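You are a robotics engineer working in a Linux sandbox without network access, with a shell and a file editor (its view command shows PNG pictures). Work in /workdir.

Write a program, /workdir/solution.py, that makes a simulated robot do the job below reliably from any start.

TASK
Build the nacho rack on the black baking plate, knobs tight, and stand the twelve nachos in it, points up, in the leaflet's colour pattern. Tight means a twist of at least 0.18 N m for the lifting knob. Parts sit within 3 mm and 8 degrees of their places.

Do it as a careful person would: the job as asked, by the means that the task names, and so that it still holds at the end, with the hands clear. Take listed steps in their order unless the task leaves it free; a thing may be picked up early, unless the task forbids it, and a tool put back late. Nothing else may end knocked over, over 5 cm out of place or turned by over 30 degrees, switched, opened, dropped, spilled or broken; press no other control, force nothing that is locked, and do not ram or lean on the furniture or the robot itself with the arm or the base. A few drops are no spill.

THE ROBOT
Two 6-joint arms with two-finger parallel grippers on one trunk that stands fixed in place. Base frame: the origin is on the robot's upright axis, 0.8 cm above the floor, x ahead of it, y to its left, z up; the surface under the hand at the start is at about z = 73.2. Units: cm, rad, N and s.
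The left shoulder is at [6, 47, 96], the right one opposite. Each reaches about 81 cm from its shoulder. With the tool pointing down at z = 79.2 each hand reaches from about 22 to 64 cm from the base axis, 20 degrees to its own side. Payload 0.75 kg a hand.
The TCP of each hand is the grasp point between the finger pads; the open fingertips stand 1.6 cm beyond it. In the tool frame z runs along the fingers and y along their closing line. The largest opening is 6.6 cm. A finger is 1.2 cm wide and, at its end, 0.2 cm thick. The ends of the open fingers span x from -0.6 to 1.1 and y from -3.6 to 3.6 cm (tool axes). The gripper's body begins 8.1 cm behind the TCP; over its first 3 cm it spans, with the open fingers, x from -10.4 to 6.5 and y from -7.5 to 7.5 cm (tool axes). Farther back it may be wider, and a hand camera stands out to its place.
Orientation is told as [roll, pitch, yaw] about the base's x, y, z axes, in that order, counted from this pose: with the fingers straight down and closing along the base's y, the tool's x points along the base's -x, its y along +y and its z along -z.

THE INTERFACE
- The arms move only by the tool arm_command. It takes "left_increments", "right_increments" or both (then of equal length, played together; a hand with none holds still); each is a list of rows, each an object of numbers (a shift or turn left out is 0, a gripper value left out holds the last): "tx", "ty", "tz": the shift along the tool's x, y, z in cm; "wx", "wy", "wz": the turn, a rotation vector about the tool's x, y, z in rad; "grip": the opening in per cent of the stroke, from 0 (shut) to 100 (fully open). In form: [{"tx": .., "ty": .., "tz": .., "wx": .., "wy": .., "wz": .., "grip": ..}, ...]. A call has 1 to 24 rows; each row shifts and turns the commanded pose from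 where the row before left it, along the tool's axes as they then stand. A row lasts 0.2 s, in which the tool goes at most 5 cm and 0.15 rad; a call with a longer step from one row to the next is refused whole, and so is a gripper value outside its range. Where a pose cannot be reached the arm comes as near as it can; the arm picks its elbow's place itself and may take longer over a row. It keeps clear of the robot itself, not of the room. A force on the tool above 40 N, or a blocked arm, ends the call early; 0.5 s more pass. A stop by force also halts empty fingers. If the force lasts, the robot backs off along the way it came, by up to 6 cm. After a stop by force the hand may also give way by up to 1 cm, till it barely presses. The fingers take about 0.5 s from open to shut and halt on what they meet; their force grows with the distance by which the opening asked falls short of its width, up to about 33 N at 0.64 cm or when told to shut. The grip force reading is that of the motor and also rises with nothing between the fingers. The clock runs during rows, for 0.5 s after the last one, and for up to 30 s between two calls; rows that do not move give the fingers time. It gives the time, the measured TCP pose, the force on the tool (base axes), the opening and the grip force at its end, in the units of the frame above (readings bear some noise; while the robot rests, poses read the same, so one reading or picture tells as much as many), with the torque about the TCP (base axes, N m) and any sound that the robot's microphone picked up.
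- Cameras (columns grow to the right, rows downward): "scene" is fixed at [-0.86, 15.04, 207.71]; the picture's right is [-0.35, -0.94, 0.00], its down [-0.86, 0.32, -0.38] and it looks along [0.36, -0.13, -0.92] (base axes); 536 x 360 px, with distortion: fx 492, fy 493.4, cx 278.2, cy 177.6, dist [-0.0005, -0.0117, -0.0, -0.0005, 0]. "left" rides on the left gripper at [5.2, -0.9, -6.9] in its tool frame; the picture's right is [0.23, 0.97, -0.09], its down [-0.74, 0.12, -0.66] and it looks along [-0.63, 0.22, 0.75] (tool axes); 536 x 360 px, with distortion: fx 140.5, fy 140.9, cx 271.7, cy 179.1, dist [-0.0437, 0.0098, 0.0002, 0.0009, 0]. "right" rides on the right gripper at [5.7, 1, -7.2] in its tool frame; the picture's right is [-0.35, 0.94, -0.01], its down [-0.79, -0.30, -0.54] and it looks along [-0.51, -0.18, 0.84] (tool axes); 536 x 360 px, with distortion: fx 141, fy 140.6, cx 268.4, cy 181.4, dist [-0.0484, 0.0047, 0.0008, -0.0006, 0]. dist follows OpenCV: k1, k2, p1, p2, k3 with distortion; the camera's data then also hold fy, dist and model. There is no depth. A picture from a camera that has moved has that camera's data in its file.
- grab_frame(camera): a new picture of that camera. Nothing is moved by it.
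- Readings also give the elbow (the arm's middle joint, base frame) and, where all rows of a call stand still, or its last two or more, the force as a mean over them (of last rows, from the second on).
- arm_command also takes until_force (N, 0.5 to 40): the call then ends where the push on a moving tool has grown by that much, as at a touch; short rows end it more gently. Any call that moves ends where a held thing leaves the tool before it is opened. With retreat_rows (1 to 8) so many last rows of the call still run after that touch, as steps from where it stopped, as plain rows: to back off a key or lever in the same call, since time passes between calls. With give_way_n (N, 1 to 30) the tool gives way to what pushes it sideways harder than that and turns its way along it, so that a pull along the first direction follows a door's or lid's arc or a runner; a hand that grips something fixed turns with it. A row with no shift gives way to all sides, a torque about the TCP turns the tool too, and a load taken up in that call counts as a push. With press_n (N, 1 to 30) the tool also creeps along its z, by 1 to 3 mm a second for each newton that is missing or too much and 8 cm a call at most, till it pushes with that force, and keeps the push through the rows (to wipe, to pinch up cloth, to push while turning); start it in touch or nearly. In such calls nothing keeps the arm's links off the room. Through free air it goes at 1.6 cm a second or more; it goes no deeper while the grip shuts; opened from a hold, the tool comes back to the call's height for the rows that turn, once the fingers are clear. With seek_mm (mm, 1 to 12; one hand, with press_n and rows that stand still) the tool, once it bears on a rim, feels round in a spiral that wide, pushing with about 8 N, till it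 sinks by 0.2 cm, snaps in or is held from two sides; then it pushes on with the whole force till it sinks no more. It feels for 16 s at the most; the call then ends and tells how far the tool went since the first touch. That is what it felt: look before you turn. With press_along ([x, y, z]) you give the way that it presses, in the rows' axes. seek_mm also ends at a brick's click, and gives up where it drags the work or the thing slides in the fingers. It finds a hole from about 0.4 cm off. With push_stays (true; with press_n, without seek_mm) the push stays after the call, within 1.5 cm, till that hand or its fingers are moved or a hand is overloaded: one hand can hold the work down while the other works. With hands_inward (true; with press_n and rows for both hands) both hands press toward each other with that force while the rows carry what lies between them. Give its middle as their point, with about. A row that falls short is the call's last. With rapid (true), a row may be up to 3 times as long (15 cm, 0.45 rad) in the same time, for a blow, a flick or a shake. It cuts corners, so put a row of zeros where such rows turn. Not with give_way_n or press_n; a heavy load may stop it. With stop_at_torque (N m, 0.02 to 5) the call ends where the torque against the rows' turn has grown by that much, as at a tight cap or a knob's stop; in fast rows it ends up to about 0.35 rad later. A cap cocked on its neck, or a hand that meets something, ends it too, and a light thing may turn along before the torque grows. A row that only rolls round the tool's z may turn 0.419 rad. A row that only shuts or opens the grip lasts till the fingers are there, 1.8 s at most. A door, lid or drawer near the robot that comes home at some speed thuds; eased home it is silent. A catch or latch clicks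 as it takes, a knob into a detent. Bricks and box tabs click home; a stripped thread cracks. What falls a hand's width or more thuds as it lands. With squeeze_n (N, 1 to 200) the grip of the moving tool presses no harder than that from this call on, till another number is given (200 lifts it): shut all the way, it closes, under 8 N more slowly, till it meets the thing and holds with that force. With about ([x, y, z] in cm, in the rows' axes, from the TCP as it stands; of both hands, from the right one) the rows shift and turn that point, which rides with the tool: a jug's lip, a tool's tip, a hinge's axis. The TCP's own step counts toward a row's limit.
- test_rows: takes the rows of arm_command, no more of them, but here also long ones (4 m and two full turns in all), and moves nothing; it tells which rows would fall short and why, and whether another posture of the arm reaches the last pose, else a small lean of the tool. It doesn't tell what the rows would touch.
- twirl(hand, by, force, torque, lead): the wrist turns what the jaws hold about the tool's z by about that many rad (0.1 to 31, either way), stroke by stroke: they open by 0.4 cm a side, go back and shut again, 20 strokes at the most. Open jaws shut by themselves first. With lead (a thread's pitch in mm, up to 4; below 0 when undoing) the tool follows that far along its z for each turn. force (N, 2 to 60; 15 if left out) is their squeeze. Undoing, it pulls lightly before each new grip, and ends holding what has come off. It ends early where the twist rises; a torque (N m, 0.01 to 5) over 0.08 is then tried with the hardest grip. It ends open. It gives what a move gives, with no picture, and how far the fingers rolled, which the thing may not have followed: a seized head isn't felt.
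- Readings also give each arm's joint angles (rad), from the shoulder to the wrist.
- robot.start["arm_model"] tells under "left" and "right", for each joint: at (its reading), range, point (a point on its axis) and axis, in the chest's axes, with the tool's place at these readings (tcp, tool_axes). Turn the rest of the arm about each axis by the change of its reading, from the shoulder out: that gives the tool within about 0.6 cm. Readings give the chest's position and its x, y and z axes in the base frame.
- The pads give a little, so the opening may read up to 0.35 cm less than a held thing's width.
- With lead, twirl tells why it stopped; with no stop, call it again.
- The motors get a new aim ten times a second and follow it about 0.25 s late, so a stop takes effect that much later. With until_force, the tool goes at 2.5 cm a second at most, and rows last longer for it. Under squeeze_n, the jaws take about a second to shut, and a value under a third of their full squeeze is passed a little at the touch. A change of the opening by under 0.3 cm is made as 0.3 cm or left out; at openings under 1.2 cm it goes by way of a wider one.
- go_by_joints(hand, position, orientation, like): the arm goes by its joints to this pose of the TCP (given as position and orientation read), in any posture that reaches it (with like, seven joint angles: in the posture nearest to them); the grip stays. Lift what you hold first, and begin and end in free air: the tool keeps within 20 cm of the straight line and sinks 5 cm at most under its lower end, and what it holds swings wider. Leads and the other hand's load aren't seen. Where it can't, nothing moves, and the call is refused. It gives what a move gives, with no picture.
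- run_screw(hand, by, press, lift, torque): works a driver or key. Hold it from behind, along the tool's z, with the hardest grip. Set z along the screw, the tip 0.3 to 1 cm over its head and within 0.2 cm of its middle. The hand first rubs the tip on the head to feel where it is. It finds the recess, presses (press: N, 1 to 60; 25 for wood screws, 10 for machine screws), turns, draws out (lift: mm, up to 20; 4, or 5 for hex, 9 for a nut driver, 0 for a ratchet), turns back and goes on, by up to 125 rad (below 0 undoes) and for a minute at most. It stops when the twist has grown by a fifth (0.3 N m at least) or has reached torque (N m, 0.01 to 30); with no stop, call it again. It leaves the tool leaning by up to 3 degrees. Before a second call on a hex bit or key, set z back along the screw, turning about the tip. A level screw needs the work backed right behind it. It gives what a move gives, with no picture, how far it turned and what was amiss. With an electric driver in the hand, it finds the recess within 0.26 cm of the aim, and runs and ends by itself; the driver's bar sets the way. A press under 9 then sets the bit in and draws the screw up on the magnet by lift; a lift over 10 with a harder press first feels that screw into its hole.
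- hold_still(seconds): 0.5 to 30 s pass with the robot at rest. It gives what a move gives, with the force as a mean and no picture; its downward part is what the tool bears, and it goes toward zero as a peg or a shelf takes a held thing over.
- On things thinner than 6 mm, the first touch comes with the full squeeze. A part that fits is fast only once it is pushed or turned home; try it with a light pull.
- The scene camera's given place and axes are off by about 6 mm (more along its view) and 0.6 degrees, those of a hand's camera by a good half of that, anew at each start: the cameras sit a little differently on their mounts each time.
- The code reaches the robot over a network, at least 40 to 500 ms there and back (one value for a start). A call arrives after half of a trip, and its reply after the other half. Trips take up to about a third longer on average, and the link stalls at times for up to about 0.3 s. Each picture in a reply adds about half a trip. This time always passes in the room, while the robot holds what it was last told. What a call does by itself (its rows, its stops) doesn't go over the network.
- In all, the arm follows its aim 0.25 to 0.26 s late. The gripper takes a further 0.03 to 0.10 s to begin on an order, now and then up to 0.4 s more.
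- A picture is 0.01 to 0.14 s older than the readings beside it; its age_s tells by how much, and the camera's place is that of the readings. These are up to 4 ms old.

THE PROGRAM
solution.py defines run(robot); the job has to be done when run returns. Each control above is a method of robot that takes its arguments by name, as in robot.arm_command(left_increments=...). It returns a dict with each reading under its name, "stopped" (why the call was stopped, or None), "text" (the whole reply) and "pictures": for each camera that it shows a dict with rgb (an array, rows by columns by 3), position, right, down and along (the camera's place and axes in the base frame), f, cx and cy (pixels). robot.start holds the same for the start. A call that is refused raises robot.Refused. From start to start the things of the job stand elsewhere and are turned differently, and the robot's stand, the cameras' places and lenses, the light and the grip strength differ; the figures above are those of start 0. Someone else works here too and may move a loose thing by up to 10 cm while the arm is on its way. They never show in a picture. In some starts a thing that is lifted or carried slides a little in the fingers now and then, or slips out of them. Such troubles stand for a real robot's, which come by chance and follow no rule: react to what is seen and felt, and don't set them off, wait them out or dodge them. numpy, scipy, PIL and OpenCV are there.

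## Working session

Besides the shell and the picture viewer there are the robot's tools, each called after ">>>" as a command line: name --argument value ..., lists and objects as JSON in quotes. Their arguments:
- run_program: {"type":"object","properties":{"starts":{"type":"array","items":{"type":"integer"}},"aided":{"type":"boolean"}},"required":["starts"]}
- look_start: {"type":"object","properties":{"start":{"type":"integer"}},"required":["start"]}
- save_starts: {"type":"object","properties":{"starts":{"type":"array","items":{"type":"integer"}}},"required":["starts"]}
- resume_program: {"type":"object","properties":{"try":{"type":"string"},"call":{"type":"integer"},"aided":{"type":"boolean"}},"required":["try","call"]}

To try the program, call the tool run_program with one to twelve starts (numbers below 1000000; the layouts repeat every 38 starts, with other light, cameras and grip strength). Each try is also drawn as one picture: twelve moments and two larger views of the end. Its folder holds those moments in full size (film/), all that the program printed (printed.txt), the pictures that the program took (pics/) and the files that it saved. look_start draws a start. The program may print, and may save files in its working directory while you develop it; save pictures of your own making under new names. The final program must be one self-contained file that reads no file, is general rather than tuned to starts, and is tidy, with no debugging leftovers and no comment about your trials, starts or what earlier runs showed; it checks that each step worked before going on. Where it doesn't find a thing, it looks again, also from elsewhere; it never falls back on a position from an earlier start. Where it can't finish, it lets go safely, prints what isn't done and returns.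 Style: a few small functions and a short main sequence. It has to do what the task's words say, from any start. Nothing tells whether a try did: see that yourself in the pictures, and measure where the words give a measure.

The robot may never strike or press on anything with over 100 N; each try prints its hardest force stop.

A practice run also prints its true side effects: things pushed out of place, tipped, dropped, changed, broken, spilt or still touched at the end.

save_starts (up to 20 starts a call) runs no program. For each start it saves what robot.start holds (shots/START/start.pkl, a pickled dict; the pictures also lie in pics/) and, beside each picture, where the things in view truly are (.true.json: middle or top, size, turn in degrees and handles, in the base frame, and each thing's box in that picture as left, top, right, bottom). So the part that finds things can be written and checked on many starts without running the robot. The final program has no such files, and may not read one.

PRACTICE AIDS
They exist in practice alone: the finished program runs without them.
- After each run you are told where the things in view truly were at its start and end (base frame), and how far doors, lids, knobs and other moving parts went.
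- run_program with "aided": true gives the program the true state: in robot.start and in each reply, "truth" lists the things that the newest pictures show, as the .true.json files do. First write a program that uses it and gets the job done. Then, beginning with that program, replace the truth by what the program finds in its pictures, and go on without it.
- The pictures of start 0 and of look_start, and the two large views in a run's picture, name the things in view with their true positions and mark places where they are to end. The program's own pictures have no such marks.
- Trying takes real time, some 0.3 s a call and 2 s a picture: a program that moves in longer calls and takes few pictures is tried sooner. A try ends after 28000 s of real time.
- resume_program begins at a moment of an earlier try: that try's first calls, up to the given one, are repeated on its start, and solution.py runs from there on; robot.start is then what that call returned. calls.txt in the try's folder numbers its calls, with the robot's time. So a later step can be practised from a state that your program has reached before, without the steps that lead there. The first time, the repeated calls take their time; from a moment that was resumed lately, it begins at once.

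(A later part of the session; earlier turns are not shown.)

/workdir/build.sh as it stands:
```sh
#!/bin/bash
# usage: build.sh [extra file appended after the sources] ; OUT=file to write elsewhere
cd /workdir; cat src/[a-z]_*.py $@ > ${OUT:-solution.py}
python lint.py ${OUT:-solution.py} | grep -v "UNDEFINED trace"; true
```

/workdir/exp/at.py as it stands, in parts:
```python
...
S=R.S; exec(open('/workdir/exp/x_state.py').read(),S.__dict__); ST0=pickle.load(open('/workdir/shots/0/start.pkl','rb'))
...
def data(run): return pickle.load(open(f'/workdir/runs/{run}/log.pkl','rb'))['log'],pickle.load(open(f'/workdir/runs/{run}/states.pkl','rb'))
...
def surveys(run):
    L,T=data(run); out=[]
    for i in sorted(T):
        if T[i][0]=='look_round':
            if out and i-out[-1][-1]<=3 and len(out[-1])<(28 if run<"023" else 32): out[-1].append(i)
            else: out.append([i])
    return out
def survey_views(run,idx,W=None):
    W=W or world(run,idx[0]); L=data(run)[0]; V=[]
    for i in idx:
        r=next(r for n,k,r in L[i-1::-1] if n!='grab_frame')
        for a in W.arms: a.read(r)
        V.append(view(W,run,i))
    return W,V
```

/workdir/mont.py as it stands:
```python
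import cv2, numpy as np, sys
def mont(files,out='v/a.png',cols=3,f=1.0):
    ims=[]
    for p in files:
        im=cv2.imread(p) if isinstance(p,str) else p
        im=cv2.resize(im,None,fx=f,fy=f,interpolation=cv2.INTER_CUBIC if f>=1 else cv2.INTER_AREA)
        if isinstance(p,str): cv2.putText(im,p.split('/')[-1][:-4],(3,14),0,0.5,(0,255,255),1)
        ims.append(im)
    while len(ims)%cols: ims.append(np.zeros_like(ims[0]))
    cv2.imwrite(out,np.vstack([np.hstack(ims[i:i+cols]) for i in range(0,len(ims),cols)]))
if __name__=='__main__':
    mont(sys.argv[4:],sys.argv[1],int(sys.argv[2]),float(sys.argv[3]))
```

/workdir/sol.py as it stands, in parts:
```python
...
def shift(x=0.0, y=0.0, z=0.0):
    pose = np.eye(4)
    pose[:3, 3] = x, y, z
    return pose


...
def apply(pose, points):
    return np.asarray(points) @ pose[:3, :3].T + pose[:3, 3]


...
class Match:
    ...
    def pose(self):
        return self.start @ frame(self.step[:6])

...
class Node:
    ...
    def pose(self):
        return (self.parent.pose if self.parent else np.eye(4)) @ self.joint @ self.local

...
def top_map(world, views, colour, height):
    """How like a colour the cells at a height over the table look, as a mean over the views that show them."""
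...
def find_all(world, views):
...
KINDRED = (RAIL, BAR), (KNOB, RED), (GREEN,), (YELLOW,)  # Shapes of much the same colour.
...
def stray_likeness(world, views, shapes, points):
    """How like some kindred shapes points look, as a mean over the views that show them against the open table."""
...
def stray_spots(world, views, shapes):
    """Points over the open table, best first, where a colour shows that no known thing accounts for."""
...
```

```bash
cd /workdir && cat src/b_shapes.py | sed -n 1,175p; sed -n 333,583p runs/037_start14/trace.txt | cut -c1-160 | awk '{k=$3; c[k]++; if (c[k]<12) print}' | head -60
```

```text
# ---------------------------------------------------------------- the parts, at nominal size

END_FOR_END = turns(2, 2)


def box(half_x, half_y, low, high):
    return grid((-half_x, half_x), (-half_y, half_y), (low, high))


def oblong(x, y, half_x, half_y, z):
    return np.array([[x + i * half_x, y + j * half_y, z] for i, j in ((1, 1), (-1, 1), (-1, -1), (1, -1))])


def circle(x, radius, z, count=10):
    angle = np.arange(count) * 2 * np.pi / count
    radius = radius / np.cos(np.pi / count)
    return np.c_[x + radius * np.cos(angle), radius * np.sin(angle), np.full(count, z)]


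def edge(a, b, face, other, room, step):
    """Rows of point, outward way, the face's normal, the next face's normal and the room to the next edge."""
    count = max(1, round(norm(b - a) / step))
    out = np.cross(b - a, face) / norm(b - a)
    return [np.r_[a + (b - a) * (i + 0.5) / count, out, face, other, room] for i in range(count)]


def rim(corners, room, step, up=(0, 0, 1)):
    """The edges round an upper face, or round an opening in it where the corners run clockwise."""
    rows = []
    for a, b in zip(corners, np.roll(corners, -1, 0)):
        rows += edge(a, b, up, np.negative(up), room, min(step, max(norm(b - a) / 3, 0.3)))
    return rows


def is_rim(rows):
    return (rows[:, 6:9] * rows[:, 9:12]).sum(1) < -0.999


def outline(corners, room, step):
    """The edges of a convex body, each of which counts where it lies on the silhouette."""
    hull, rows = ConvexHull(corners), []
    for simplex, plane, neighbours in zip(hull.simplices, hull.equations, hull.neighbors):
        for k, other in enumerate(hull.equations[neighbours]):
            if plane[:3] @ other[:3] < 0.9999:
                a, b = corners[np.delete(simplex, k)]
                if np.cross(b - a, plane[:3]) @ (corners[simplex[k]] - a) > 0:
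                    a, b = b, a
                rows += edge(a, b, plane[:3], other[:3], room, step)
    return rows


def moved_edges(pose, rows):
    rows = np.array(rows)
    rows[:, :12] = (rows[:, :12].reshape(-1, 3) @ pose[:3, :3].T).reshape(-1, 12)
    rows[:, :3] += pose[:3, 3]
    return rows


def surface(corners, step):
    """Points all over a convex body, about a step apart."""
    points = []
    for a, b, c in corners[ConvexHull(corners).simplices]:
        shares = grid(*[np.linspace(0, 1, int(2 * norm(side) / step) + 2) for side in (b - a, c - a)])
        points.append(a + shares[shares.sum(1) < 1.001] @ [b - a, c - a])
    points = np.vstack([corners, *points])
    return np.vstack([corners, points[np.unique(np.round(points / step), axis=0, return_index=True)[1]]])


class Shape:
    """Convex bodies, edges to match, and a tint: the colour weights whose sum drops outward across an edge.

    Nachos are seen against all sorts of things, and their tint is simply their colour.
    `alike` lists the turns that leave the shape as it was, and `faces` the ways in which it can lie.
    """

    def __init__(self, name, bodies, edges=(), tint=(0, 0, 0), alike=END_FOR_END, scales=True):
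        self.name, self.bodies, self.alike, self.scales = name, bodies, alike, scales
        self.surface = np.vstack([surface(body, 0.3 if scales else 0.6) for body in bodies])
        self.edges = np.array([np.r_[row, tint] for row in edges])
        self.planes = [np.unique(ConvexHull(body).equations.round(6), axis=0) for body in bodies]
        self.skins = [np.vstack([body, np.unique(np.array(outline(body, 1, 0.6))[:, :3].round(3), axis=0)])
                      for body in bodies]
        self.corners = np.vstack(bodies)
        self.middle = (self.corners.min(0) + self.corners.max(0)) / 2
        self.radius = norm(self.corners - self.middle, axis=1).max()
        self.faces = [shift(z=-apply(roll, self.corners)[:, 2].min()) @ roll for roll in turns(0, 4)]

    def distance(self, points):
        """How far points lie outside the bodies, at least; below zero inside."""
        return np.min([(points @ planes[:, :3].T + planes[:, 3]).max(-1) for planes in self.planes], axis=0)


END, ROWS, COLUMNS = 9.9, (5.7, 1.9, -1.9, -5.7), (-5.9, 0.0, 5.9)
PLATE_TOP, RAIL_TOP, BAR_TOP, KNOB_TOP, NACHO_TOP, NACHO_MIDDLE = 0.7, 1.6, 0.8, 2.8, 4.4, 1.52
SHORT_PIN_TOP, LONG_PIN_TOP, STUD_TOP, SLOT_DEPTH = 1.75, 3.0, 4.3, 0.9
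BOARD_SLOTS = [shift(x, y, 0.5) for x, y in grid((-3.6, 3.6), (-4, 0, 4))]


def plate_shape():
    body = np.vstack([box(11.5, 7.8, 0.32, 0.62), box(11.3, 7.6, 0.03, 0.73)])
    posts = [box(0.3, 0.3, PLATE_TOP, top) + (x, y, 0)
             for x in (-END, END) for y, top in ((ROWS[0], LONG_PIN_TOP), (0, STUD_TOP), (ROWS[3], LONG_PIN_TOP))]
    return Shape("plate", [body] + posts, outline(body, 3, 0.6), (0.6, -1.6, 0.5))


def strip_shape(name, half, top, holes, slots, tint):
    rolls = [shift(z=top / 2) @ roll @ shift(z=-top / 2) for roll in turns(0, 4)]
    side, bottom = rim(oblong(0, 0, half, top / 2, top / 2 + 0.9), 0.6, 0.6), rim(oblong(0, 0, half, 0.9, top), 0.6, 0.6)
    bottom += [row for x, radius in holes for row in rim(circle(x, radius, top)[::-1], radius, 1)]
    upper = bottom + [row for x in slots for row in rim(oblong(x, 0, 2.7, 0.31, top)[::-1], 0.3, 0.9)]
    edges = np.vstack([moved_edges(roll, face) for roll, face in zip(rolls, (upper, side, bottom, side))])
    alike = [end @ roll for end in END_FOR_END for roll in (rolls[:1] if slots else rolls[::2])]
    return Shape(name, [box(half, 0.9, 0, top)], edges, tint, alike)


def knob_shape():
    head = np.vstack([circle(0, radius, z, 16) for radius, z in ((1.26, 1.6), (1.26, 2.62), (1.08, KNOB_TOP))])
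    stem = np.vstack([circle(0, 0.645, z, 12) for z in (0, 1.6)])
    return Shape("knob", [head, stem], outline(head, 1, 0.3) + outline(stem, 1, 0.3), (0.45, -1, 0), turns(2, 12))


def board_shape():
    body = box(7.5, 6, 0, 1.5)
    return Shape("board", [body], rim(oblong(0, 0, 7.5, 6, 1.5), 2, 0.6), (1, -0.4, -0.3))


def nacho_shape(name, colour):
    body = np.vstack([box(half, 0.11, z, z) for half, z in ((2.43, 0), (2.53, 0.17), (0.1, NACHO_TOP))])[::2]
    alike = [shift(z=NACHO_MIDDLE) @ spin @ end @ shift(z=-NACHO_MIDDLE) for spin in turns(1, 3) for end in END_FOR_END]
    return Shape(name, [body], outline(body, 1, 0.2), colour, alike)


def finger_shape(side):
    tip, middle, knuckle, root = (grid(x, side * np.array(y), [z]) for x, y, z in (
        ((-0.15, 0.83), (0, 0.17), 1.53), ((-1.24, 1.44), (0.3, 1.52), -1.5),
        ((-2.6, 3.3), (0.4, 2.9), -4.4), ((-3.7, 3.3), (0.5, 4.0), -8.1)))
    end = np.vstack([tip, middle])
    edges = [row for row in outline(end, 1, 0.15) if row[2] > -1.45]
    return Shape("finger", [end, np.vstack([middle, knuckle, root])], edges, (0, -1, 0), scales=False)


PLATE, KNOB, BOARD = plate_shape(), knob_shape(), board_shape()
RAIL = strip_shape("rail", 10.8, RAIL_TOP, ((-END, 0.29), (END, 0.29)), COLUMNS, (0.5, -0.1, 0.3))
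BAR = strip_shape("bar", 6.8, BAR_TOP, ((ROWS[3], 0.29), (0, 0.34), (ROWS[0], 0.29)), (), (0.6, -0.5, 0.6))
NACHOS = RED, GREEN, YELLOW = (nacho_shape("red nacho", (0.7, 0.37, 0.34)), nacho_shape("green nacho", (0.53, 0.67, 0.32)),
                               nacho_shape("yellow nacho", (0.82, 0.76, 0.37)))
FINGERS = {side: finger_shape(side) for side in (1, -1)}
PALM = Shape("palm", [box(3.4, 6, -20, -8.1)], scales=False)
HAND_ROOM = np.vstack([surface(body, 0.9) for body in (
    box(4.2, 8.3, -20, -7.5), box(9, 3.3, -12, -7.4) - (2, 0, 0), box(2, 3, -12, -5.8) + (5.5, 0, 0))])

# The middle and the width of each colour, as the logarithms of red / green, blue / green and brightness.
TABLE_COLOUR = (-0.23, -0.22, 0), (0.075, 0.09, 0.75)
RACK_COLOUR = (-0.1, -0.1, -0.1), (0.09, 0.11, 1.0)
COLOURS = {
    PLATE: ((-0.11, -0.08, -0.6), (0.1, 0.12, 0.38)),
    BOARD: ((0.11, -0.43, 0.08), (0.14, 0.2, 0.45)),
    RAIL: ((-0.1, -0.13, 0.38), (0.1, 0.12, 0.35)),
    BAR: ((-0.11, -0.09, 0.3), (0.095, 0.11, 0.55)),
    KNOB: ((0.78, -0.3, 0.15), (0.3, 0.4, 0.5)),
    RED: ((0.64, -0.02, -0.25), (0.27, 0.28, 0.6)),
    GREEN: ((-0.24, -0.69, -0.27), (0.13, 0.25, 0.65)),
    YELLOW: ((0.05, -0.66, -0.08), (0.135, 0.19, 0.7)),
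}
# The same for what stands in a board's slot, taken against the board's own colour.
SLOT_COLOURS = {
    RED: ((0.51, 0.4, -0.56), (0.1, 0.14, 0.2)),
    GREEN: ((-0.33, -0.22, -0.61), (0.06, 0.08, 0.2)),
    YELLOW: ((-0.02, -0.21, -0.32), (0.07, 0.08, 0.2)),
    None: ((-0.03, 0.03, 0.02), (0.05, 0.06, 0.15)),
}
COUNTS = dict(zip(COLOURS, (1, 2, 4, 2, 2, 4, 4, 4)))
ENOUGH = dict(zip(COLOURS, (0.62, 0.62, 0.78, 0.75, 0.75, 0.3, 0.3, 0.3)))  # The share of the edges that has to show.


372 t546 TROUBLE stopped in row 6 (right hand): the held thing left the tool; the commanded pose is now the measured one
420 t630   confirm plate [40.55 1.11 76.22] [0.00 0.00 1.00] 0.90 2497.80
420 t630   confirm board [47.56 -26.01 74.70] [0.00 0.00 1.00] 0.98 351.91
420 t630   confirm board [58.25 21.25 74.69] [0.00 0.00 1.00] 0.85 388.54
420 t630   confirm knob [34.70 -27.08 75.40] [0.00 0.00 1.00] 0.92 159.72
420 t630   confirm knob [47.29 20.18 75.40] [0.00 0.00 1.00] 0.86 151.29
420 t630   confirm green nacho [50.68 17.95 76.30] [0.00 0.00 1.00] 0.77 556.84
420 t630   confirm bar [58.41 -38.21 74.32] [0.00 0.00 1.00] 0.39 293.57
420 t630   confirm bar [68.34 -15.64 74.32] [0.00 0.00 1.00] 0.43 333.38
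420 t630   confirm bar [68.88 -8.13 74.32] [0.00 0.00 1.00] 0.44 308.57
420 t630   confirm bar [65.70 -52.50 74.32] [0.00 0.00 1.00] 0.00 0.00
420 t630   confirm bar [55.80 -34.89 74.32] [0.00 0.00 1.00] 0.34 146.20
420 t630 FOUND (1 2 4 1 2 4 4 4) 1.08 0
420 t630 SPOT bar [68.70 -54.00 78.89] 0.90
429 t663 STRAY bar False
429 t663 SPOT bar [75.30 -23.70 78.89] 0.74
429 t663 STRAY bar False
429 t663 SPOT bar [71.40 15.30 78.89] 0.74
429 t663 STRAY bar False
455 t732 FOUND (1 2 4 1 2 4 4 4) 1.08 0
455 t732 SPOT bar [77.10 -54.00 78.89] 0.82
458 t756 STRAY bar False
458 t756 SPOT bar [75.60 -23.70 78.89] 0.76
458 t756 STRAY bar False
458 t756 SPOT bar [71.40 15.30 78.89] 0.76
458 t756 STRAY bar False
458 t756 PLATE [40.53 1.11 73.89] [37.53 3.11 73.89] -109.39 0.73 0.00
458 t756 TROUBLE no bar can be brought to its place
```

View /workdir/runs/037_start14/film.png

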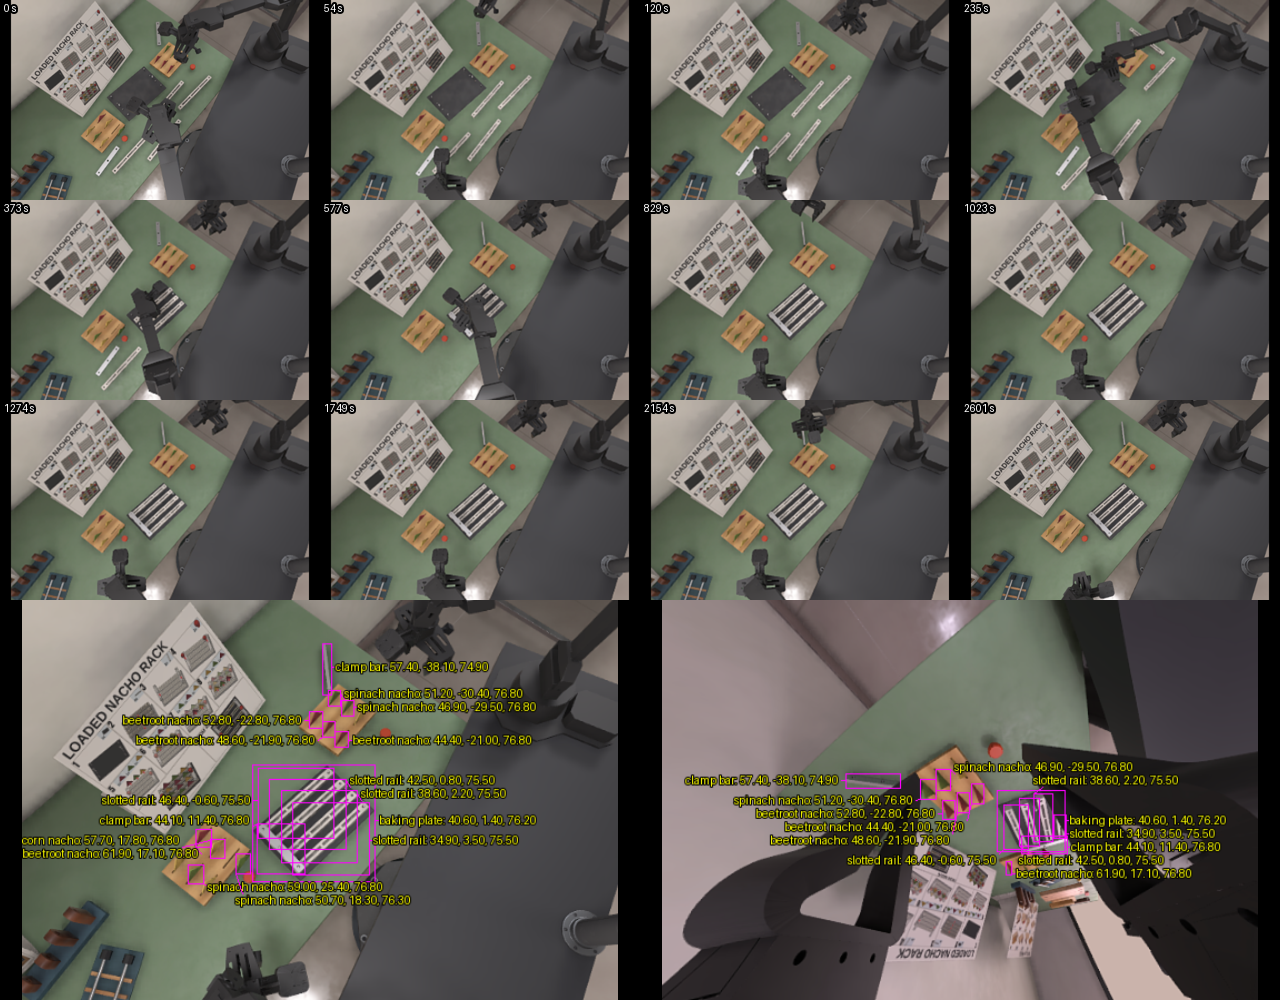

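```bash
cd /workdir && cat exp/at.py exp/t_stray.py; cat exp/lg.py; cat exp/rp.py
```

```text
# helpers: world of the current sol.py at a stored state of a run
import sys; sys.path[:0]=['/workdir/exp','/workdir']
import pickle,zlib,functools,numpy as np,cv2
import replay as R; from rp import dec
S=R.S; exec(open('/workdir/exp/x_state.py').read(),S.__dict__); ST0=pickle.load(open('/workdir/shots/0/start.pkl','rb'))
@functools.lru_cache(1)
def data(run): return pickle.load(open(f'/workdir/runs/{run}/log.pkl','rb'))['log'],pickle.load(open(f'/workdir/runs/{run}/states.pkl','rb'))
def state(run,i): return pickle.loads(zlib.decompress(data(run)[1][i][1]))
def world(run,i): return S.restore(S.World(R.R0(ST0)),state(run,i))
def view(W,run,i):
    n,kw,r=data(run)[0][i-1]; arm=W.arms[kw['camera']=='right']; return S.View(arm,dec(r)['pictures'][arm.name])
def surveys(run):
    L,T=data(run); out=[]
    for i in sorted(T):
        if T[i][0]=='look_round':
            if out and i-out[-1][-1]<=3 and len(out[-1])<(28 if run<"023" else 32): out[-1].append(i)
            else: out.append([i])
    return out
def survey_views(run,idx,W=None):
    W=W or world(run,idx[0]); L=data(run)[0]; V=[]
    for i in idx:
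        r=next(r for n,k,r in L[i-1::-1] if n!='grab_frame')
        for a in W.arms: a.read(r)
        V.append(view(W,run,i))
    return W,V
# t_stray.py RUN survey_no [last index] : redo a survey offline with the logged close-ups
import sys; sys.path[:0]=['/workdir/exp']
from at import *
from mont import mont
from ov import drawm
import time,os
run=sys.argv[1]; k=int(sys.argv[2]); SV=surveys(run); idx=SV[k][:16 if run<"023" else 20]; L,T=data(run)
end=int(sys.argv[3]) if len(sys.argv)>3 else next((i for i in sorted(T) if i>idx[0] and T[i][0] not in('look_round','look_closely')),len(L))
W,V=survey_views(run,idx); P=survey_views(run,[i for i in sorted(T) if idx[-1]<i<end],W)[1]
S.trace=lambda *a:R.show(*a) if os.environ.get('ALL') or not a[0].startswith('  ') else 0
r=next(r for n,k,r in L[idx[-1]::-1] if n!='grab_frame'); W.reply=r
def close(W,spot):
    c=[v for v in P if v not in V and np.linalg.norm(v.pose[:3,3]-spot)<23 and v.pose[:3,2]@(spot-v.pose[:3,3])/np.linalg.norm(v.pose[:3,3]-spot)>.6]
    return sorted(c,key=lambda v:np.linalg.norm(v.pose[:3,3]-spot))[:5]
S.look_closely=close; t0=time.time()
S.find_all(W,V); lost=W.lost(*S.COUNTS)
for shapes in S.KINDRED:
    if W.lost(*shapes): S.find_strays(W,V,shapes)
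print('lost',[t.shape.name for t in W.lost(*S.COUNTS)],'%.0fs'%(time.time()-t0))
ims=[]
for t in lost:
    if t.found:
        for v in sorted(V,key=lambda v:np.linalg.norm(v.pose[:3,3]-t.middle)+99*(not(t in v.matches and v.matches[t].count)))[:3]:
            v.enter(); d=np.linalg.norm(v.pose[:3,3]-t.middle)/t.shape.radius*3; ims.append(cv2.resize(drawm(S,v,3,(t.middle,(1800/d,1350/d))),(200,150)))
if ims: mont(ims,'/tmp/st_%s.png'%run,6)
# lg.py RUN lo hi [names] : calls, with truth of things whose name contains one of names
import sys,pickle,numpy as np
np.set_printoptions(precision=2,suppress=True,linewidth=200)
D=pickle.load(open(f'/workdir/runs/{sys.argv[1]}/log.pkl','rb')); names=sys.argv[4:]; last={}
for i in range(int(sys.argv[2]),int(sys.argv[3])+1):
    n,kw,r=D['log'][i-1]; s='%d t%.0f %s '%(i,r.get('time_s',0),n[:4])
    for h in ('left','right'):
        if h+'_increments' in kw:
            rows=kw[h+'_increments']; s+='%s n%d %s pos%s f%s w%.2f g%.0f '%(h[0],len(rows),'grip%.0f'%rows[0]['grip'] if 'grip' in rows[0] else '',np.array(r[h+'_position']),np.array(r[h+'_ft_force']),r[h+'_width'],r[h+'_gripper_force'])
    s+=str({k:v for k,v in kw.items() if 'incr' not in k and k!='press_along'} or '')+' '+str(r.get('stopped') or '')[:60]+' '.join(l for l in r.get('text','').split('\n') if 'sound' in l.lower() or 'hear' in l.lower())
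    print(s)
    for t in r.get('truth') or []:
        key=(t['name'],tuple(np.round(t['centre'],1)))
        if any(x in t['name'] for x in names) and key not in last: last[key]=1; print('      ',t['name'],t['centre'],t['yaw'],t['size'],t['foot_top_z'])
# deterministic replay of a logged run with the solution that made it (or SOL=file); overlays at given log indices (1-based as in trace)
import sys,os,pickle,importlib.util,numpy as np,cv2,time
sys.path[:0]=['/workdir','/workdir/exp']
from ov import draw,drawm
from mont import mont
class End(BaseException): pass
def dec(r):
    r=dict(r)
    if r.get('pictures'): r['pictures']={k:dict(p,rgb=cv2.imdecode(p['rgb'],1)) for k,p in r['pictures'].items()}
    return r
def load(run,sol=None):
    sp=importlib.util.spec_from_file_location('S',sol or os.environ.get('SOL') or f'runs/{run}/solution.py'); S=importlib.util.module_from_spec(sp); sp.loader.exec_module(S)
    return S,pickle.load(open(f'runs/{run}/log.pkl','rb'))
class Robot:
    class Refused(Exception): pass
    def __init__(s,D,end): s.start=D['start']; s.L=D['log']; s.log=[]; s.end=min(end,len(s.L)); s.t=0
    def __getattr__(s,name):
        def f(**kw):
            i=len(s.log)
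            if i>=s.end: raise End
            if s.L[i][0]!=name or kw.get('camera')!=s.L[i][1].get('camera'): print('diverged at',i,name,s.L[i][0]); raise End
            s.log.append(0); s.t=s.L[i][2].get('time_s',s.t); return dec(s.L[i][2])
        return f
def replay(S,D,end,hook):
    R=S.SPY[0]=Robot(D,end); look=S.World.look
    def lk(W,arm,*a,**k):
        v=look(W,arm,*a,**k); hook(len(R.log),W,v); return v
    S.World.look=lk
    try: S.job(R)
    except End: pass
    except S.Trouble as e: print('Trouble',e)
if __name__=='__main__':
    run=sys.argv[1]; idx=list(map(int,sys.argv[2:])); S,D=load(run); ims=[]; f=float(os.environ.get('F',1.5))
    idx=[next((j+1 for j in range(i-1,len(D['log'])) if D['log'][j][0]=='grab_frame'),0) for i in idx]
    def lab(im,i): cv2.putText(im,str(i),(3,18),0,.6,(0,255,255),2); ims.append(im)
    def hook(i,W,v):
        if i in idx: lab(drawm(S,v,f),i)
    if os.environ.get('RAW'):
        for i in idx: lab(cv2.resize(list(dec(D['log'][i-1][2])['pictures'].values())[0]['rgb'][...,::-1],None,fx=f,fy=f,interpolation=cv2.INTER_CUBIC),i)
    else: replay(S,D,max(idx),hook)
    if os.environ.get('CROP','1')=='1': ims=[im[:int(250*f),int(90*f):int(440*f)] for im in ims]
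    mont(ims,'v/a.png',int(os.environ.get('C',3)))
```

```bash
cd /workdir && OUT=sol.py ./build.sh && cat > exp/t_spots.py <<'E'
# t_spots.py RUN survey_no kindred_no : maps of stray likeness -> v/a.png
import sys; sys.path[:0]=['/workdir/exp']
from at import *
from mont import mont
run=sys.argv[1]; k=int(sys.argv[2]); idx=surveys(run)[k][:20]; L,T=data(run)
W,V=survey_views(run,idx); S.trace=lambda *a:0
W.reply=next(r for n,k,r in L[idx[-1]::-1] if n!='grab_frame'); S.find_all(W,V); shapes=S.KINDRED[int(sys.argv[3])]
f=lambda m:cv2.cvtColor(np.uint8(np.clip(m,0,1)*255)[::-1,::-1].copy(),8)
ims=[f(W.open*.5+W.surface*.25+(W.hills>8)*.2)]
for h in (0.4,1.6,3,5): ims.append(f(cv2.GaussianBlur(S.stray_likeness(W,V,shapes,S.apply(W.table.pose@S.shift(z=h),S.CELLS)),(0,0),1.5)))
ims.append(f(S.top_map(W,V,S.TABLE_COLOUR,0)))
mont(ims,'v/a.png',3)
import itertools
S.trace=R.show
list(itertools.islice(S.stray_spots(W,V,shapes),8))
E
python exp/t_spots.py 037_start14 1 0
```

```text
SPOT bar [ 68.7  -54.    78.89] 0.90
SPOT bar [ 75.3  -23.7   78.89] 0.74
SPOT bar [71.4  15.3  78.89] 0.74
SPOT bar [ 76.8  -54.    76.89] 0.71
SPOT bar [ 68.4  -19.5   78.89] 0.70
SPOT bar [ 55.8  -36.    75.49] 0.68
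SPOT bar [ 60.6  -43.5   75.49] 0.66
SPOT bar [86.1  17.7  78.89] 0.63
```

View /workdir/v/a.png

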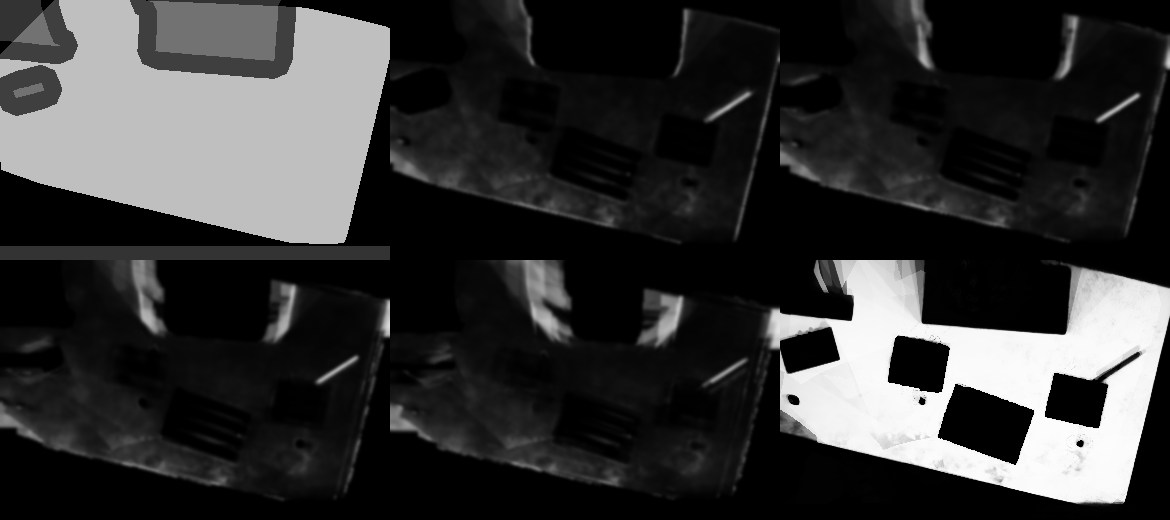

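```bash
cd /workdir && grep -n "TROUBLE\|CARRY\|!!\|STRAY\|SPOT\|FOUND" runs/037_start33/trace.txt | cut -c1-170 | head -52; echo; grep -n "TROUBLE\|CARRY knob\|STRAY\|SPOT\|FOUND" runs/037_start34/trace.txt | cut -c1-170 | head -60
```

```text
24:48 t74 FOUND (1 2 4 2 2 4 4 3) 0.93 0
25:48 t74 SPOT yellow nacho [49.20 15.90 75.76] 0.70
31:59 t108 STRAY yellow nacho ([49.08 15.91 76.05] [0.00 0.00 1.00])
33:59 t108 CARRY rail [35.54 9.43 74.15] to [40.00 24.00 74.15] left 0.58 [0.00 -0.00 2.03] [-0.00 0.00 -1.00]
52:82 t140 CARRY rail [29.23 -20.85 74.18] to [58.00 -14.00 74.18] right 1.31 [2.91 -0.00 2.15] [-0.17 0.00 -0.98]
62:96 t164 !! stopped in row 6 (right hand): the held thing left the tool; the commanded pose is now the measured one ()
63:96 t164 TROUBLE stopped in row 6 (right hand): the held thing left the tool; the commanded pose is now the measured one
76:144 t240 FOUND (1 2 4 2 2 4 4 4) 0.93 0
78:144 t240 CARRY rail [30.28 -18.41 74.18] to [58.00 -14.00 74.18] right 1.31 [2.91 -0.00 2.15] [-0.17 0.00 -0.98]
122:201 t320 CARRY rail [26.43 6.04 74.19] to [36.15 4.06 74.84] left 0.22 [3.00 -0.00 2.03] [-0.00 0.00 -1.00]
124:205 t329 TROUBLE the rail is not where it was
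138:253 t403 FOUND (1 2 4 2 2 4 4 4) 0.93 0
140:253 t403 CARRY rail [30.45 7.80 74.18] to [36.15 4.06 74.83] right 0.16 [-3.00 0.00 2.03] [0.00 0.00 -1.00]
173:285 t443 CARRY rail [39.95 23.99 74.18] to [42.78 1.51 74.83] left 0.25 [3.00 -0.00 2.03] [-0.00 0.00 -1.00]
203:315 t483 CARRY rail [58.09 -14.06 74.18] to [46.05 0.17 74.83] right 0.32 [2.91 -0.00 2.15] [-0.17 0.00 -0.98]
236:348 t522 CARRY rail [24.14 -17.40 74.17] to [28.00 6.00 74.17] right 5.44 [-3.00 -0.27 2.31] [0.00 0.17 -0.98]
256:372 t552 CARRY rail [28.00 6.00 74.17] to [39.49 2.86 74.82] right 0.26 [0.09 0.00 2.15] [0.17 0.00 -0.98]
280:395 t587 !! stopped in row 3 (right hand): it sank and bears again, or is held from two sides; the commanded pose is now the measured one ()
291:403 t595 CARRY bar [62.66 30.42 74.16] to [44.55 10.61 76.30] left 0.16 [-2.50 0.00 1.73] [0.00 0.00 -1.00]
302:417 t617 !! stopped in row 8 (left hand): the held thing left the tool; the commanded pose is now the measured one ()
303:417 t617 TROUBLE stopped in row 8 (left hand): the held thing left the tool; the commanded pose is now the measured one
335:465 t691 FOUND (1 2 4 1 2 4 4 4) 0.93 0
336:465 t691 SPOT bar [58.80 -40.20 79.14] 0.89
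366:474 t722 STRAY bar False
367:474 t722 SPOT bar [51.30 25.20 75.74] 0.88
397:485 t753 STRAY bar ([54.14 24.12 75.88] [-0.00 0.00 -1.00])
399:485 t753 CARRY bar [54.14 24.12 76.25] to [44.52 10.56 76.28] left 0.15 [-2.50 -0.00 -0.99] [0.00 0.00 1.00]
443:526 t808 CARRY bar [33.93 -41.82 74.14] to [37.73 -6.50 76.28] right 0.25 [-0.00 0.00 1.73] [0.00 0.00 -1.00]
454:540 t829 !! stopped in row 9 (right hand): the held thing left the tool; the commanded pose is now the measured one ()
455:540 t829 TROUBLE stopped in row 9 (right hand): the held thing left the tool; the commanded pose is now the measured one
464:588 t903 FOUND (1 2 4 2 1 4 4 4) 0.93 0
465:588 t903 SPOT red nacho [34.80 -18.30 74.53] 0.76
472:599 t931 STRAY knob ([34.91 -18.37 75.58] [-0.00 0.00 -1.00])
474:599 t931 CARRY bar [35.10 -28.23 74.13] to [37.50 -6.49 76.27] right 0.32 [-0.00 0.00 1.73] [0.00 0.00 -1.00]
476:602 t939 TROUBLE the bar is not where it was
484:650 t1014 FOUND (1 2 4 2 2 4 4 4) 0.93 0
486:650 t1014 CARRY bar [34.90 -27.75 74.12] to [37.54 -6.49 76.26] right 0.32 [-0.00 0.00 1.73] [0.00 0.00 -1.00]
513:676 t1051 !! stopped in row 3 (right hand): it sank and bears again, or is held from two sides; the commanded pose is now the measured one ()
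586:729 t1167 TROUBLE the bar does not go into its place
593:775 t1240 FOUND (1 2 4 2 2 4 4 4) 0.93 0
594:775 t1240 TROUBLE no bar can be brought to its place
601:819 t1308 FOUND (1 2 4 2 2 4 4 4) 0.93 0
602:819 t1308 TROUBLE no bar can be brought to its place
609:863 t1378 FOUND (1 2 4 2 2 4 4 4) 0.93 0
610:863 t1378 TROUBLE no bar can be brought to its place
617:907 t1446 FOUND (1 2 4 2 2 4 4 4) 0.93 0
618:907 t1446 TROUBLE no bar can be brought to its place
625:951 t1515 FOUND (1 2 4 2 2 4 4 4) 0.93 0
626:951 t1515 TROUBLE no bar can be brought to its place
633:995 t1584 FOUND (1 2 4 2 2 4 4 4) 0.93 0
634:995 t1584 TROUBLE no bar can be brought to its place
641:1039 t1652 FOUND (1 2 4 2 2 4 4 4) 0.93 0

24:48 t75 FOUND (1 2 4 2 2 4 3 4) 1.03 0
25:48 t75 SPOT green nacho [48.60 -21.00 77.74] 0.78
31:59 t106 STRAY green nacho ([49.00 -20.44 76.04] [-0.87 -0.00 -0.50])
326:363 t490 CARRY knob [43.80 -23.55 74.76] to [40.11 -7.54 77.97] right 0.14 [0.00 -0.00 2.33] [-0.00 0.00 -1.00]
408:465 t650 CARRY knob [31.17 45.42 74.77] to [42.05 12.67 77.98] left 0.14 [-0.00 -0.00 2.33] [0.00 0.00 -1.00]
455:510 t722 TROUBLE the knob is not where it was
462:559 t802 FOUND (1 2 4 2 1 4 4 4) 1.03 0
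463:559 t802 SPOT red nacho [41.40 11.70 77.78] 0.93
471:570 t829 STRAY knob False
477:596 t873 FOUND (1 2 4 2 1 4 4 4) 1.03 0
478:596 t873 SPOT red nacho [41.40 11.70 77.79] 0.86
485:607 t902 STRAY knob False
486:607 t902 SPOT red nacho [81.60 27.00 79.79] 0.19
493:607 t902 STRAY knob False
494:607 t902 SPOT red nacho [89.70 30.30 77.79] 0.16
501:607 t902 STRAY knob False
503:607 t902 TROUBLE no knob can be brought to its place
509:653 t980 FOUND (1 2 4 2 1 4 4 4) 1.03 0
510:653 t980 SPOT red nacho [41.40 11.70 77.79] 0.94
517:664 t1007 STRAY knob False
523:690 t1050 FOUND (1 2 4 2 1 4 4 4) 1.03 0
524:690 t1050 SPOT red nacho [41.40 11.40 77.80] 0.86
531:701 t1079 STRAY knob False
532:701 t1079 SPOT red nacho [81.60 27.00 79.80] 0.18
539:701 t1079 STRAY knob False
540:701 t1079 SPOT red nacho [89.40 30.30 77.80] 0.12
547:701 t1079 STRAY knob False
549:701 t1079 TROUBLE no knob can be brought to its place
555:747 t1155 FOUND (1 2 4 2 1 4 4 4) 1.03 0
556:747 t1155 SPOT red nacho [41.40 11.70 77.80] 0.93
564:758 t1182 STRAY knob False
570:784 t1225 FOUND (1 2 4 2 1 4 4 4) 1.03 0
571:784 t1225 SPOT red nacho [41.40 11.70 77.80] 0.87
578:795 t1254 STRAY knob False
579:795 t1254 SPOT red nacho [81.60 27.00 79.80] 0.20
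586:795 t1254 STRAY knob False
587:795 t1254 SPOT red nacho [89.40 30.30 77.80] 0.14
594:795 t1254 STRAY knob False
596:795 t1254 TROUBLE no knob can be brought to its place
602:841 t1330 FOUND (1 2 4 2 1 4 4 4) 1.03 0
603:841 t1330 SPOT red nacho [41.40 11.70 77.80] 0.94
610:852 t1356 STRAY knob False
616:878 t1399 FOUND (1 2 4 2 1 4 4 4) 1.03 0
617:878 t1399 SPOT red nacho [41.40 11.70 77.80] 0.87
624:889 t1428 STRAY knob False
625:889 t1428 SPOT red nacho [81.60 27.00 79.80] 0.17
632:889 t1428 STRAY knob False
633:889 t1428 SPOT red nacho [89.40 30.30 77.80] 0.13
640:889 t1428 STRAY knob False
642:889 t1428 TROUBLE no knob can be brought to its place
649:935 t1504 FOUND (1 2 4 2 1 4 4 4) 1.03 0
650:935 t1504 SPOT red nacho [41.40 11.70 77.80] 0.93
657:946 t1531 STRAY knob ([41.32 11.85 77.34] [0.23 0.26 0.94])
659:946 t1531 CARRY knob [41.22 12.34 75.98] to [38.00 22.00 74.80] left 7.55 [0.69 0.40 2.86] [-0.56 -0.32 -0.77]
680:972 t1571 CARRY knob [37.94 22.00 74.81] to [41.79 13.86 78.01] left 0.14 [0.00 -0.00 2.33] [-0.00 0.00 -1.00]
750:1061 t1711 TROUBLE the plate is not where it was
756:1109 t1786 FOUND (1 2 4 2 2 4 4 4) 1.03 0
758:1109 t1786 CARRY knob [41.60 14.51 78.06] to [41.65 14.51 78.00] left 0.16 [-0.00 -0.00 2.33] [0.00 0.00 -1.00]
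1202:1555 t2376 FOUND (1 2 4 2 2 4 4 4) 1.03 0
```

```bash
cd /workdir && sed -n 425,461p runs/037_start34/trace.txt | cut -c1-170; python exp/lg.py 037_start34 490 512 knob | cut -c1-200; sed -n 464,470p runs/037_start34/trace.txt | cut -c1-170
```

```text
483 t676 close 0.38 0.11 [0.11 -0.03 -0.00 -0.25 0.44 -0.22] [-3.80 3.40 0.00]
484 t677 close 0.19 0.15 [0.08 -0.13 0.00 -0.31 0.32 0.03] [-4.40 4.20 0.70]
485 t678 close 0.19 0.16 [0.06 -0.14 0.00 -0.41 0.38 0.03] [-1.90 1.70 1.30]
486 t679 close 0.12 0.21 [-0.04 -0.20 0.00 -0.65 0.52 0.14] [0.80 -1.40 0.90]
487 t680 close -0.01 0.10 [0.09 0.04 -0.00 -0.13 0.29 0.20] [-2.20 2.50 1.40]
488 t681 close -0.01 0.09 [0.08 0.04 -0.00 -0.13 0.29 0.14] [-2.00 1.00 1.50]
489 t682 close -0.13 0.18 [0.00 0.17 0.00 0.01 0.08 0.25] [-1.80 1.70 2.10]
489 t682 lower 1.31 [0.00 0.17 0.00 0.01 0.08 0.25] [-1.80 1.70 2.10]
490 t683 lower 1.19 [-0.11 0.08 -0.00 -0.29 0.12 0.43] [-0.70 1.40 1.00]
491 t684 lower 0.94 [-0.08 0.05 -0.00 -0.24 0.09 0.43] [-1.20 0.90 2.00]
492 t685 lower 0.80 [-0.05 0.06 -0.00 0.01 -0.05 0.43] [-8.10 6.60 8.30]
493 t702 seek None [4.10 -5.10 10.60]
494 t702   see knob (28 0.47 0.42 1.37)
494 t702   see plate (156 0.17 0.73 12.37)
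494 t702 lower 0.79 [0.22 0.57 -0.01 -0.59 0.52 0.20] [4.10 -5.10 10.60]
496 t705   see knob (28 0.47 0.60 1.45)
496 t705   see plate (170 0.18 0.49 10.70)
496 t705 close 0.95 1.10 [1.10 0.03 0.01 1.05 -0.40 -0.39] [0.90 0.50 1.90]
497 t706 close 0.50 0.35 [0.32 0.14 0.00 0.68 0.24 0.15] [0.40 1.00 2.10]
499 t707   see knob (29 0.48 0.48 1.23)
499 t707   see plate (170 0.18 0.49 11.61)
499 t707 close 0.01 0.26 [0.09 0.25 0.01 1.07 -0.47 -0.02] [-1.60 2.10 1.40]
500 t709 close -0.06 0.06 [-0.06 -0.02 -0.00 0.46 -0.10 0.06] [-1.20 0.00 1.10]
500 t709 lower 1.38 [-0.06 -0.02 -0.00 0.46 -0.10 0.06] [-1.20 0.00 1.10]
501 t710 lower 1.18 [-0.09 -0.05 -0.00 0.36 -0.05 0.06] [-0.10 1.20 1.30]
502 t711 lower 0.91 [-0.10 -0.04 -0.00 0.46 -0.10 0.06] [0.30 -0.60 1.60]
503 t712 lower 0.60 [-0.09 -0.05 -0.00 0.51 -0.13 0.12] [-0.90 -1.20 1.10]
504 t713 lower 0.07 [0.00 0.09 0.00 0.76 -0.27 0.12] [-1.60 1.60 2.20]
506 t717 stroke False 2.60 [0.10 0.13 0.03] [1.30 -1.90 1.70] 2.55 [0.61 -0.13 2.58]
510 t722   see knob (36 0.60 0.18 12.39)
510 t722 TROUBLE the knob is not where it was
559 t802   confirm plate [40.26 3.87 77.02] [0.00 0.00 1.00] 0.84 2209.15
559 t802   confirm board [52.86 30.78 75.56] [0.00 0.00 1.00] 0.98 246.99
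559 t802   confirm board [56.07 -19.87 75.55] [0.00 0.00 1.00] 0.98 477.97
559 t802   confirm knob [41.80 13.98 79.63] [0.00 0.00 1.00] 0.00 0.00
559 t802   confirm green nacho [48.98 -20.45 76.08] [-0.87 -0.00 -0.49] 0.85 564.18
559 t802   confirm knob [41.95 11.77 76.23] [0.00 0.00 1.00] 0.44 55.76
490 t683 arm_ l n1  pos[42.6  11.8  81.81] f[-0.7  1.4  1. ] w2.52 g32  
491 t684 arm_ l n1  pos[42.64 11.82 81.56] f[-1.2  0.9  2. ] w2.55 g32  
492 t685 arm_ l n1  pos[42.64 11.85 81.42] f[-8.1  6.6  8.3] w2.55 g32  
493 t702 arm_ l n3  pos[42.15 12.19 81.43] f[ 4.1 -5.1 10.6] w2.52 g32 {'press_n': 6, 'seek_mm': 4} 
494 t0 grab {'camera': 'left'} 
495 t705 arm_ l n9  pos[42.89 12.91 83.16] f[0.9 0.5 1.9] w2.55 g32  
496 t0 grab {'camera': 'left'} 
497 t706 arm_ l n1  pos[42.63 12.22 82.67] f[0.4 1.  2.1] w2.55 g32  
498 t707 arm_ l n1  pos[42.51 12.   82.23] f[-1.6  2.1  1.4] w2.55 g32  
499 t0 grab {'camera': 'left'} 
500 t709 arm_ l n1  pos[42.69 11.8  82.17] f[-1.2  0.   1.1] w2.55 g32  
501 t710 arm_ l n1  pos[42.71 11.77 81.97] f[-0.1  1.2  1.3] w2.55 g32  
502 t711 arm_ l n1  pos[42.7  11.76 81.7 ] f[ 0.3 -0.6  1.6] w2.55 g32  
503 t712 arm_ l n1  pos[42.72 11.76 81.39] f[-0.9 -1.2  1.1] w2.55 g32  
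504 t713 arm_ l n1  pos[42.61 11.87 80.85] f[-1.6  1.6  2.2] w2.55 g32  
505 t714 arm_ l n1 grip0 pos[42.62 11.88 80.85] f[-0.9  0.3  2.8] w2.55 g17 {'squeeze_n': 16} 
506 t717 arm_ l n7  pos[42.28 11.51 80.65] f[ 1.3 -1.9  1.7] w2.55 g17 {'stop_at_torque': 0.1} 
507 t718 arm_ l n1  pos[42.39 11.68 80.58] f[ 1.9 -3.5 -0.4] w2.55 g17  
508 t719 arm_ l n1 grip58 pos[42.42 11.71 80.58] f[0.6 0.5 0.1] w3.77 g0  
509 t722 arm_ l n14  pos[42.37 11.77 80.6 ] f[-2.4  1.6  0. ] w3.77 g0  
510 t0 grab {'camera': 'left'} 
511 t724 arm_ l n1 grip57 pos[42.37 11.76 80.6 ] f[-1.8  1.1  0.4] w3.77 g0  
512 t726 arm_ l n9  pos[42.2  11.92 86.44] f[ 1.3 -0.7 -3.3] w3.77 g0  
570 t829   confirm knob [42.01 11.66 76.24] [0.00 0.00 1.00] 0.32 76.03
570 t829   confirm knob [41.84 11.72 76.24] [0.00 0.00 1.00] 0.35 81.06
570 t829   confirm knob [41.40 11.54 77.54] [0.19 0.02 0.98] 0.00 0.00
570 t829   confirm knob [41.04 12.18 78.15] [-0.14 0.97 0.17] 0.00 0.00
570 t829   confirm knob [41.06 11.78 78.97] [-0.04 -0.37 -0.93] 0.00 0.00
570 t829   confirm knob [40.98 11.15 78.25] [0.13 -0.99 -0.02] 0.00 0.00
570 t829   confirm knob [41.47 11.57 77.44] [0.28 -0.05 0.96] 0.56 87.66
```

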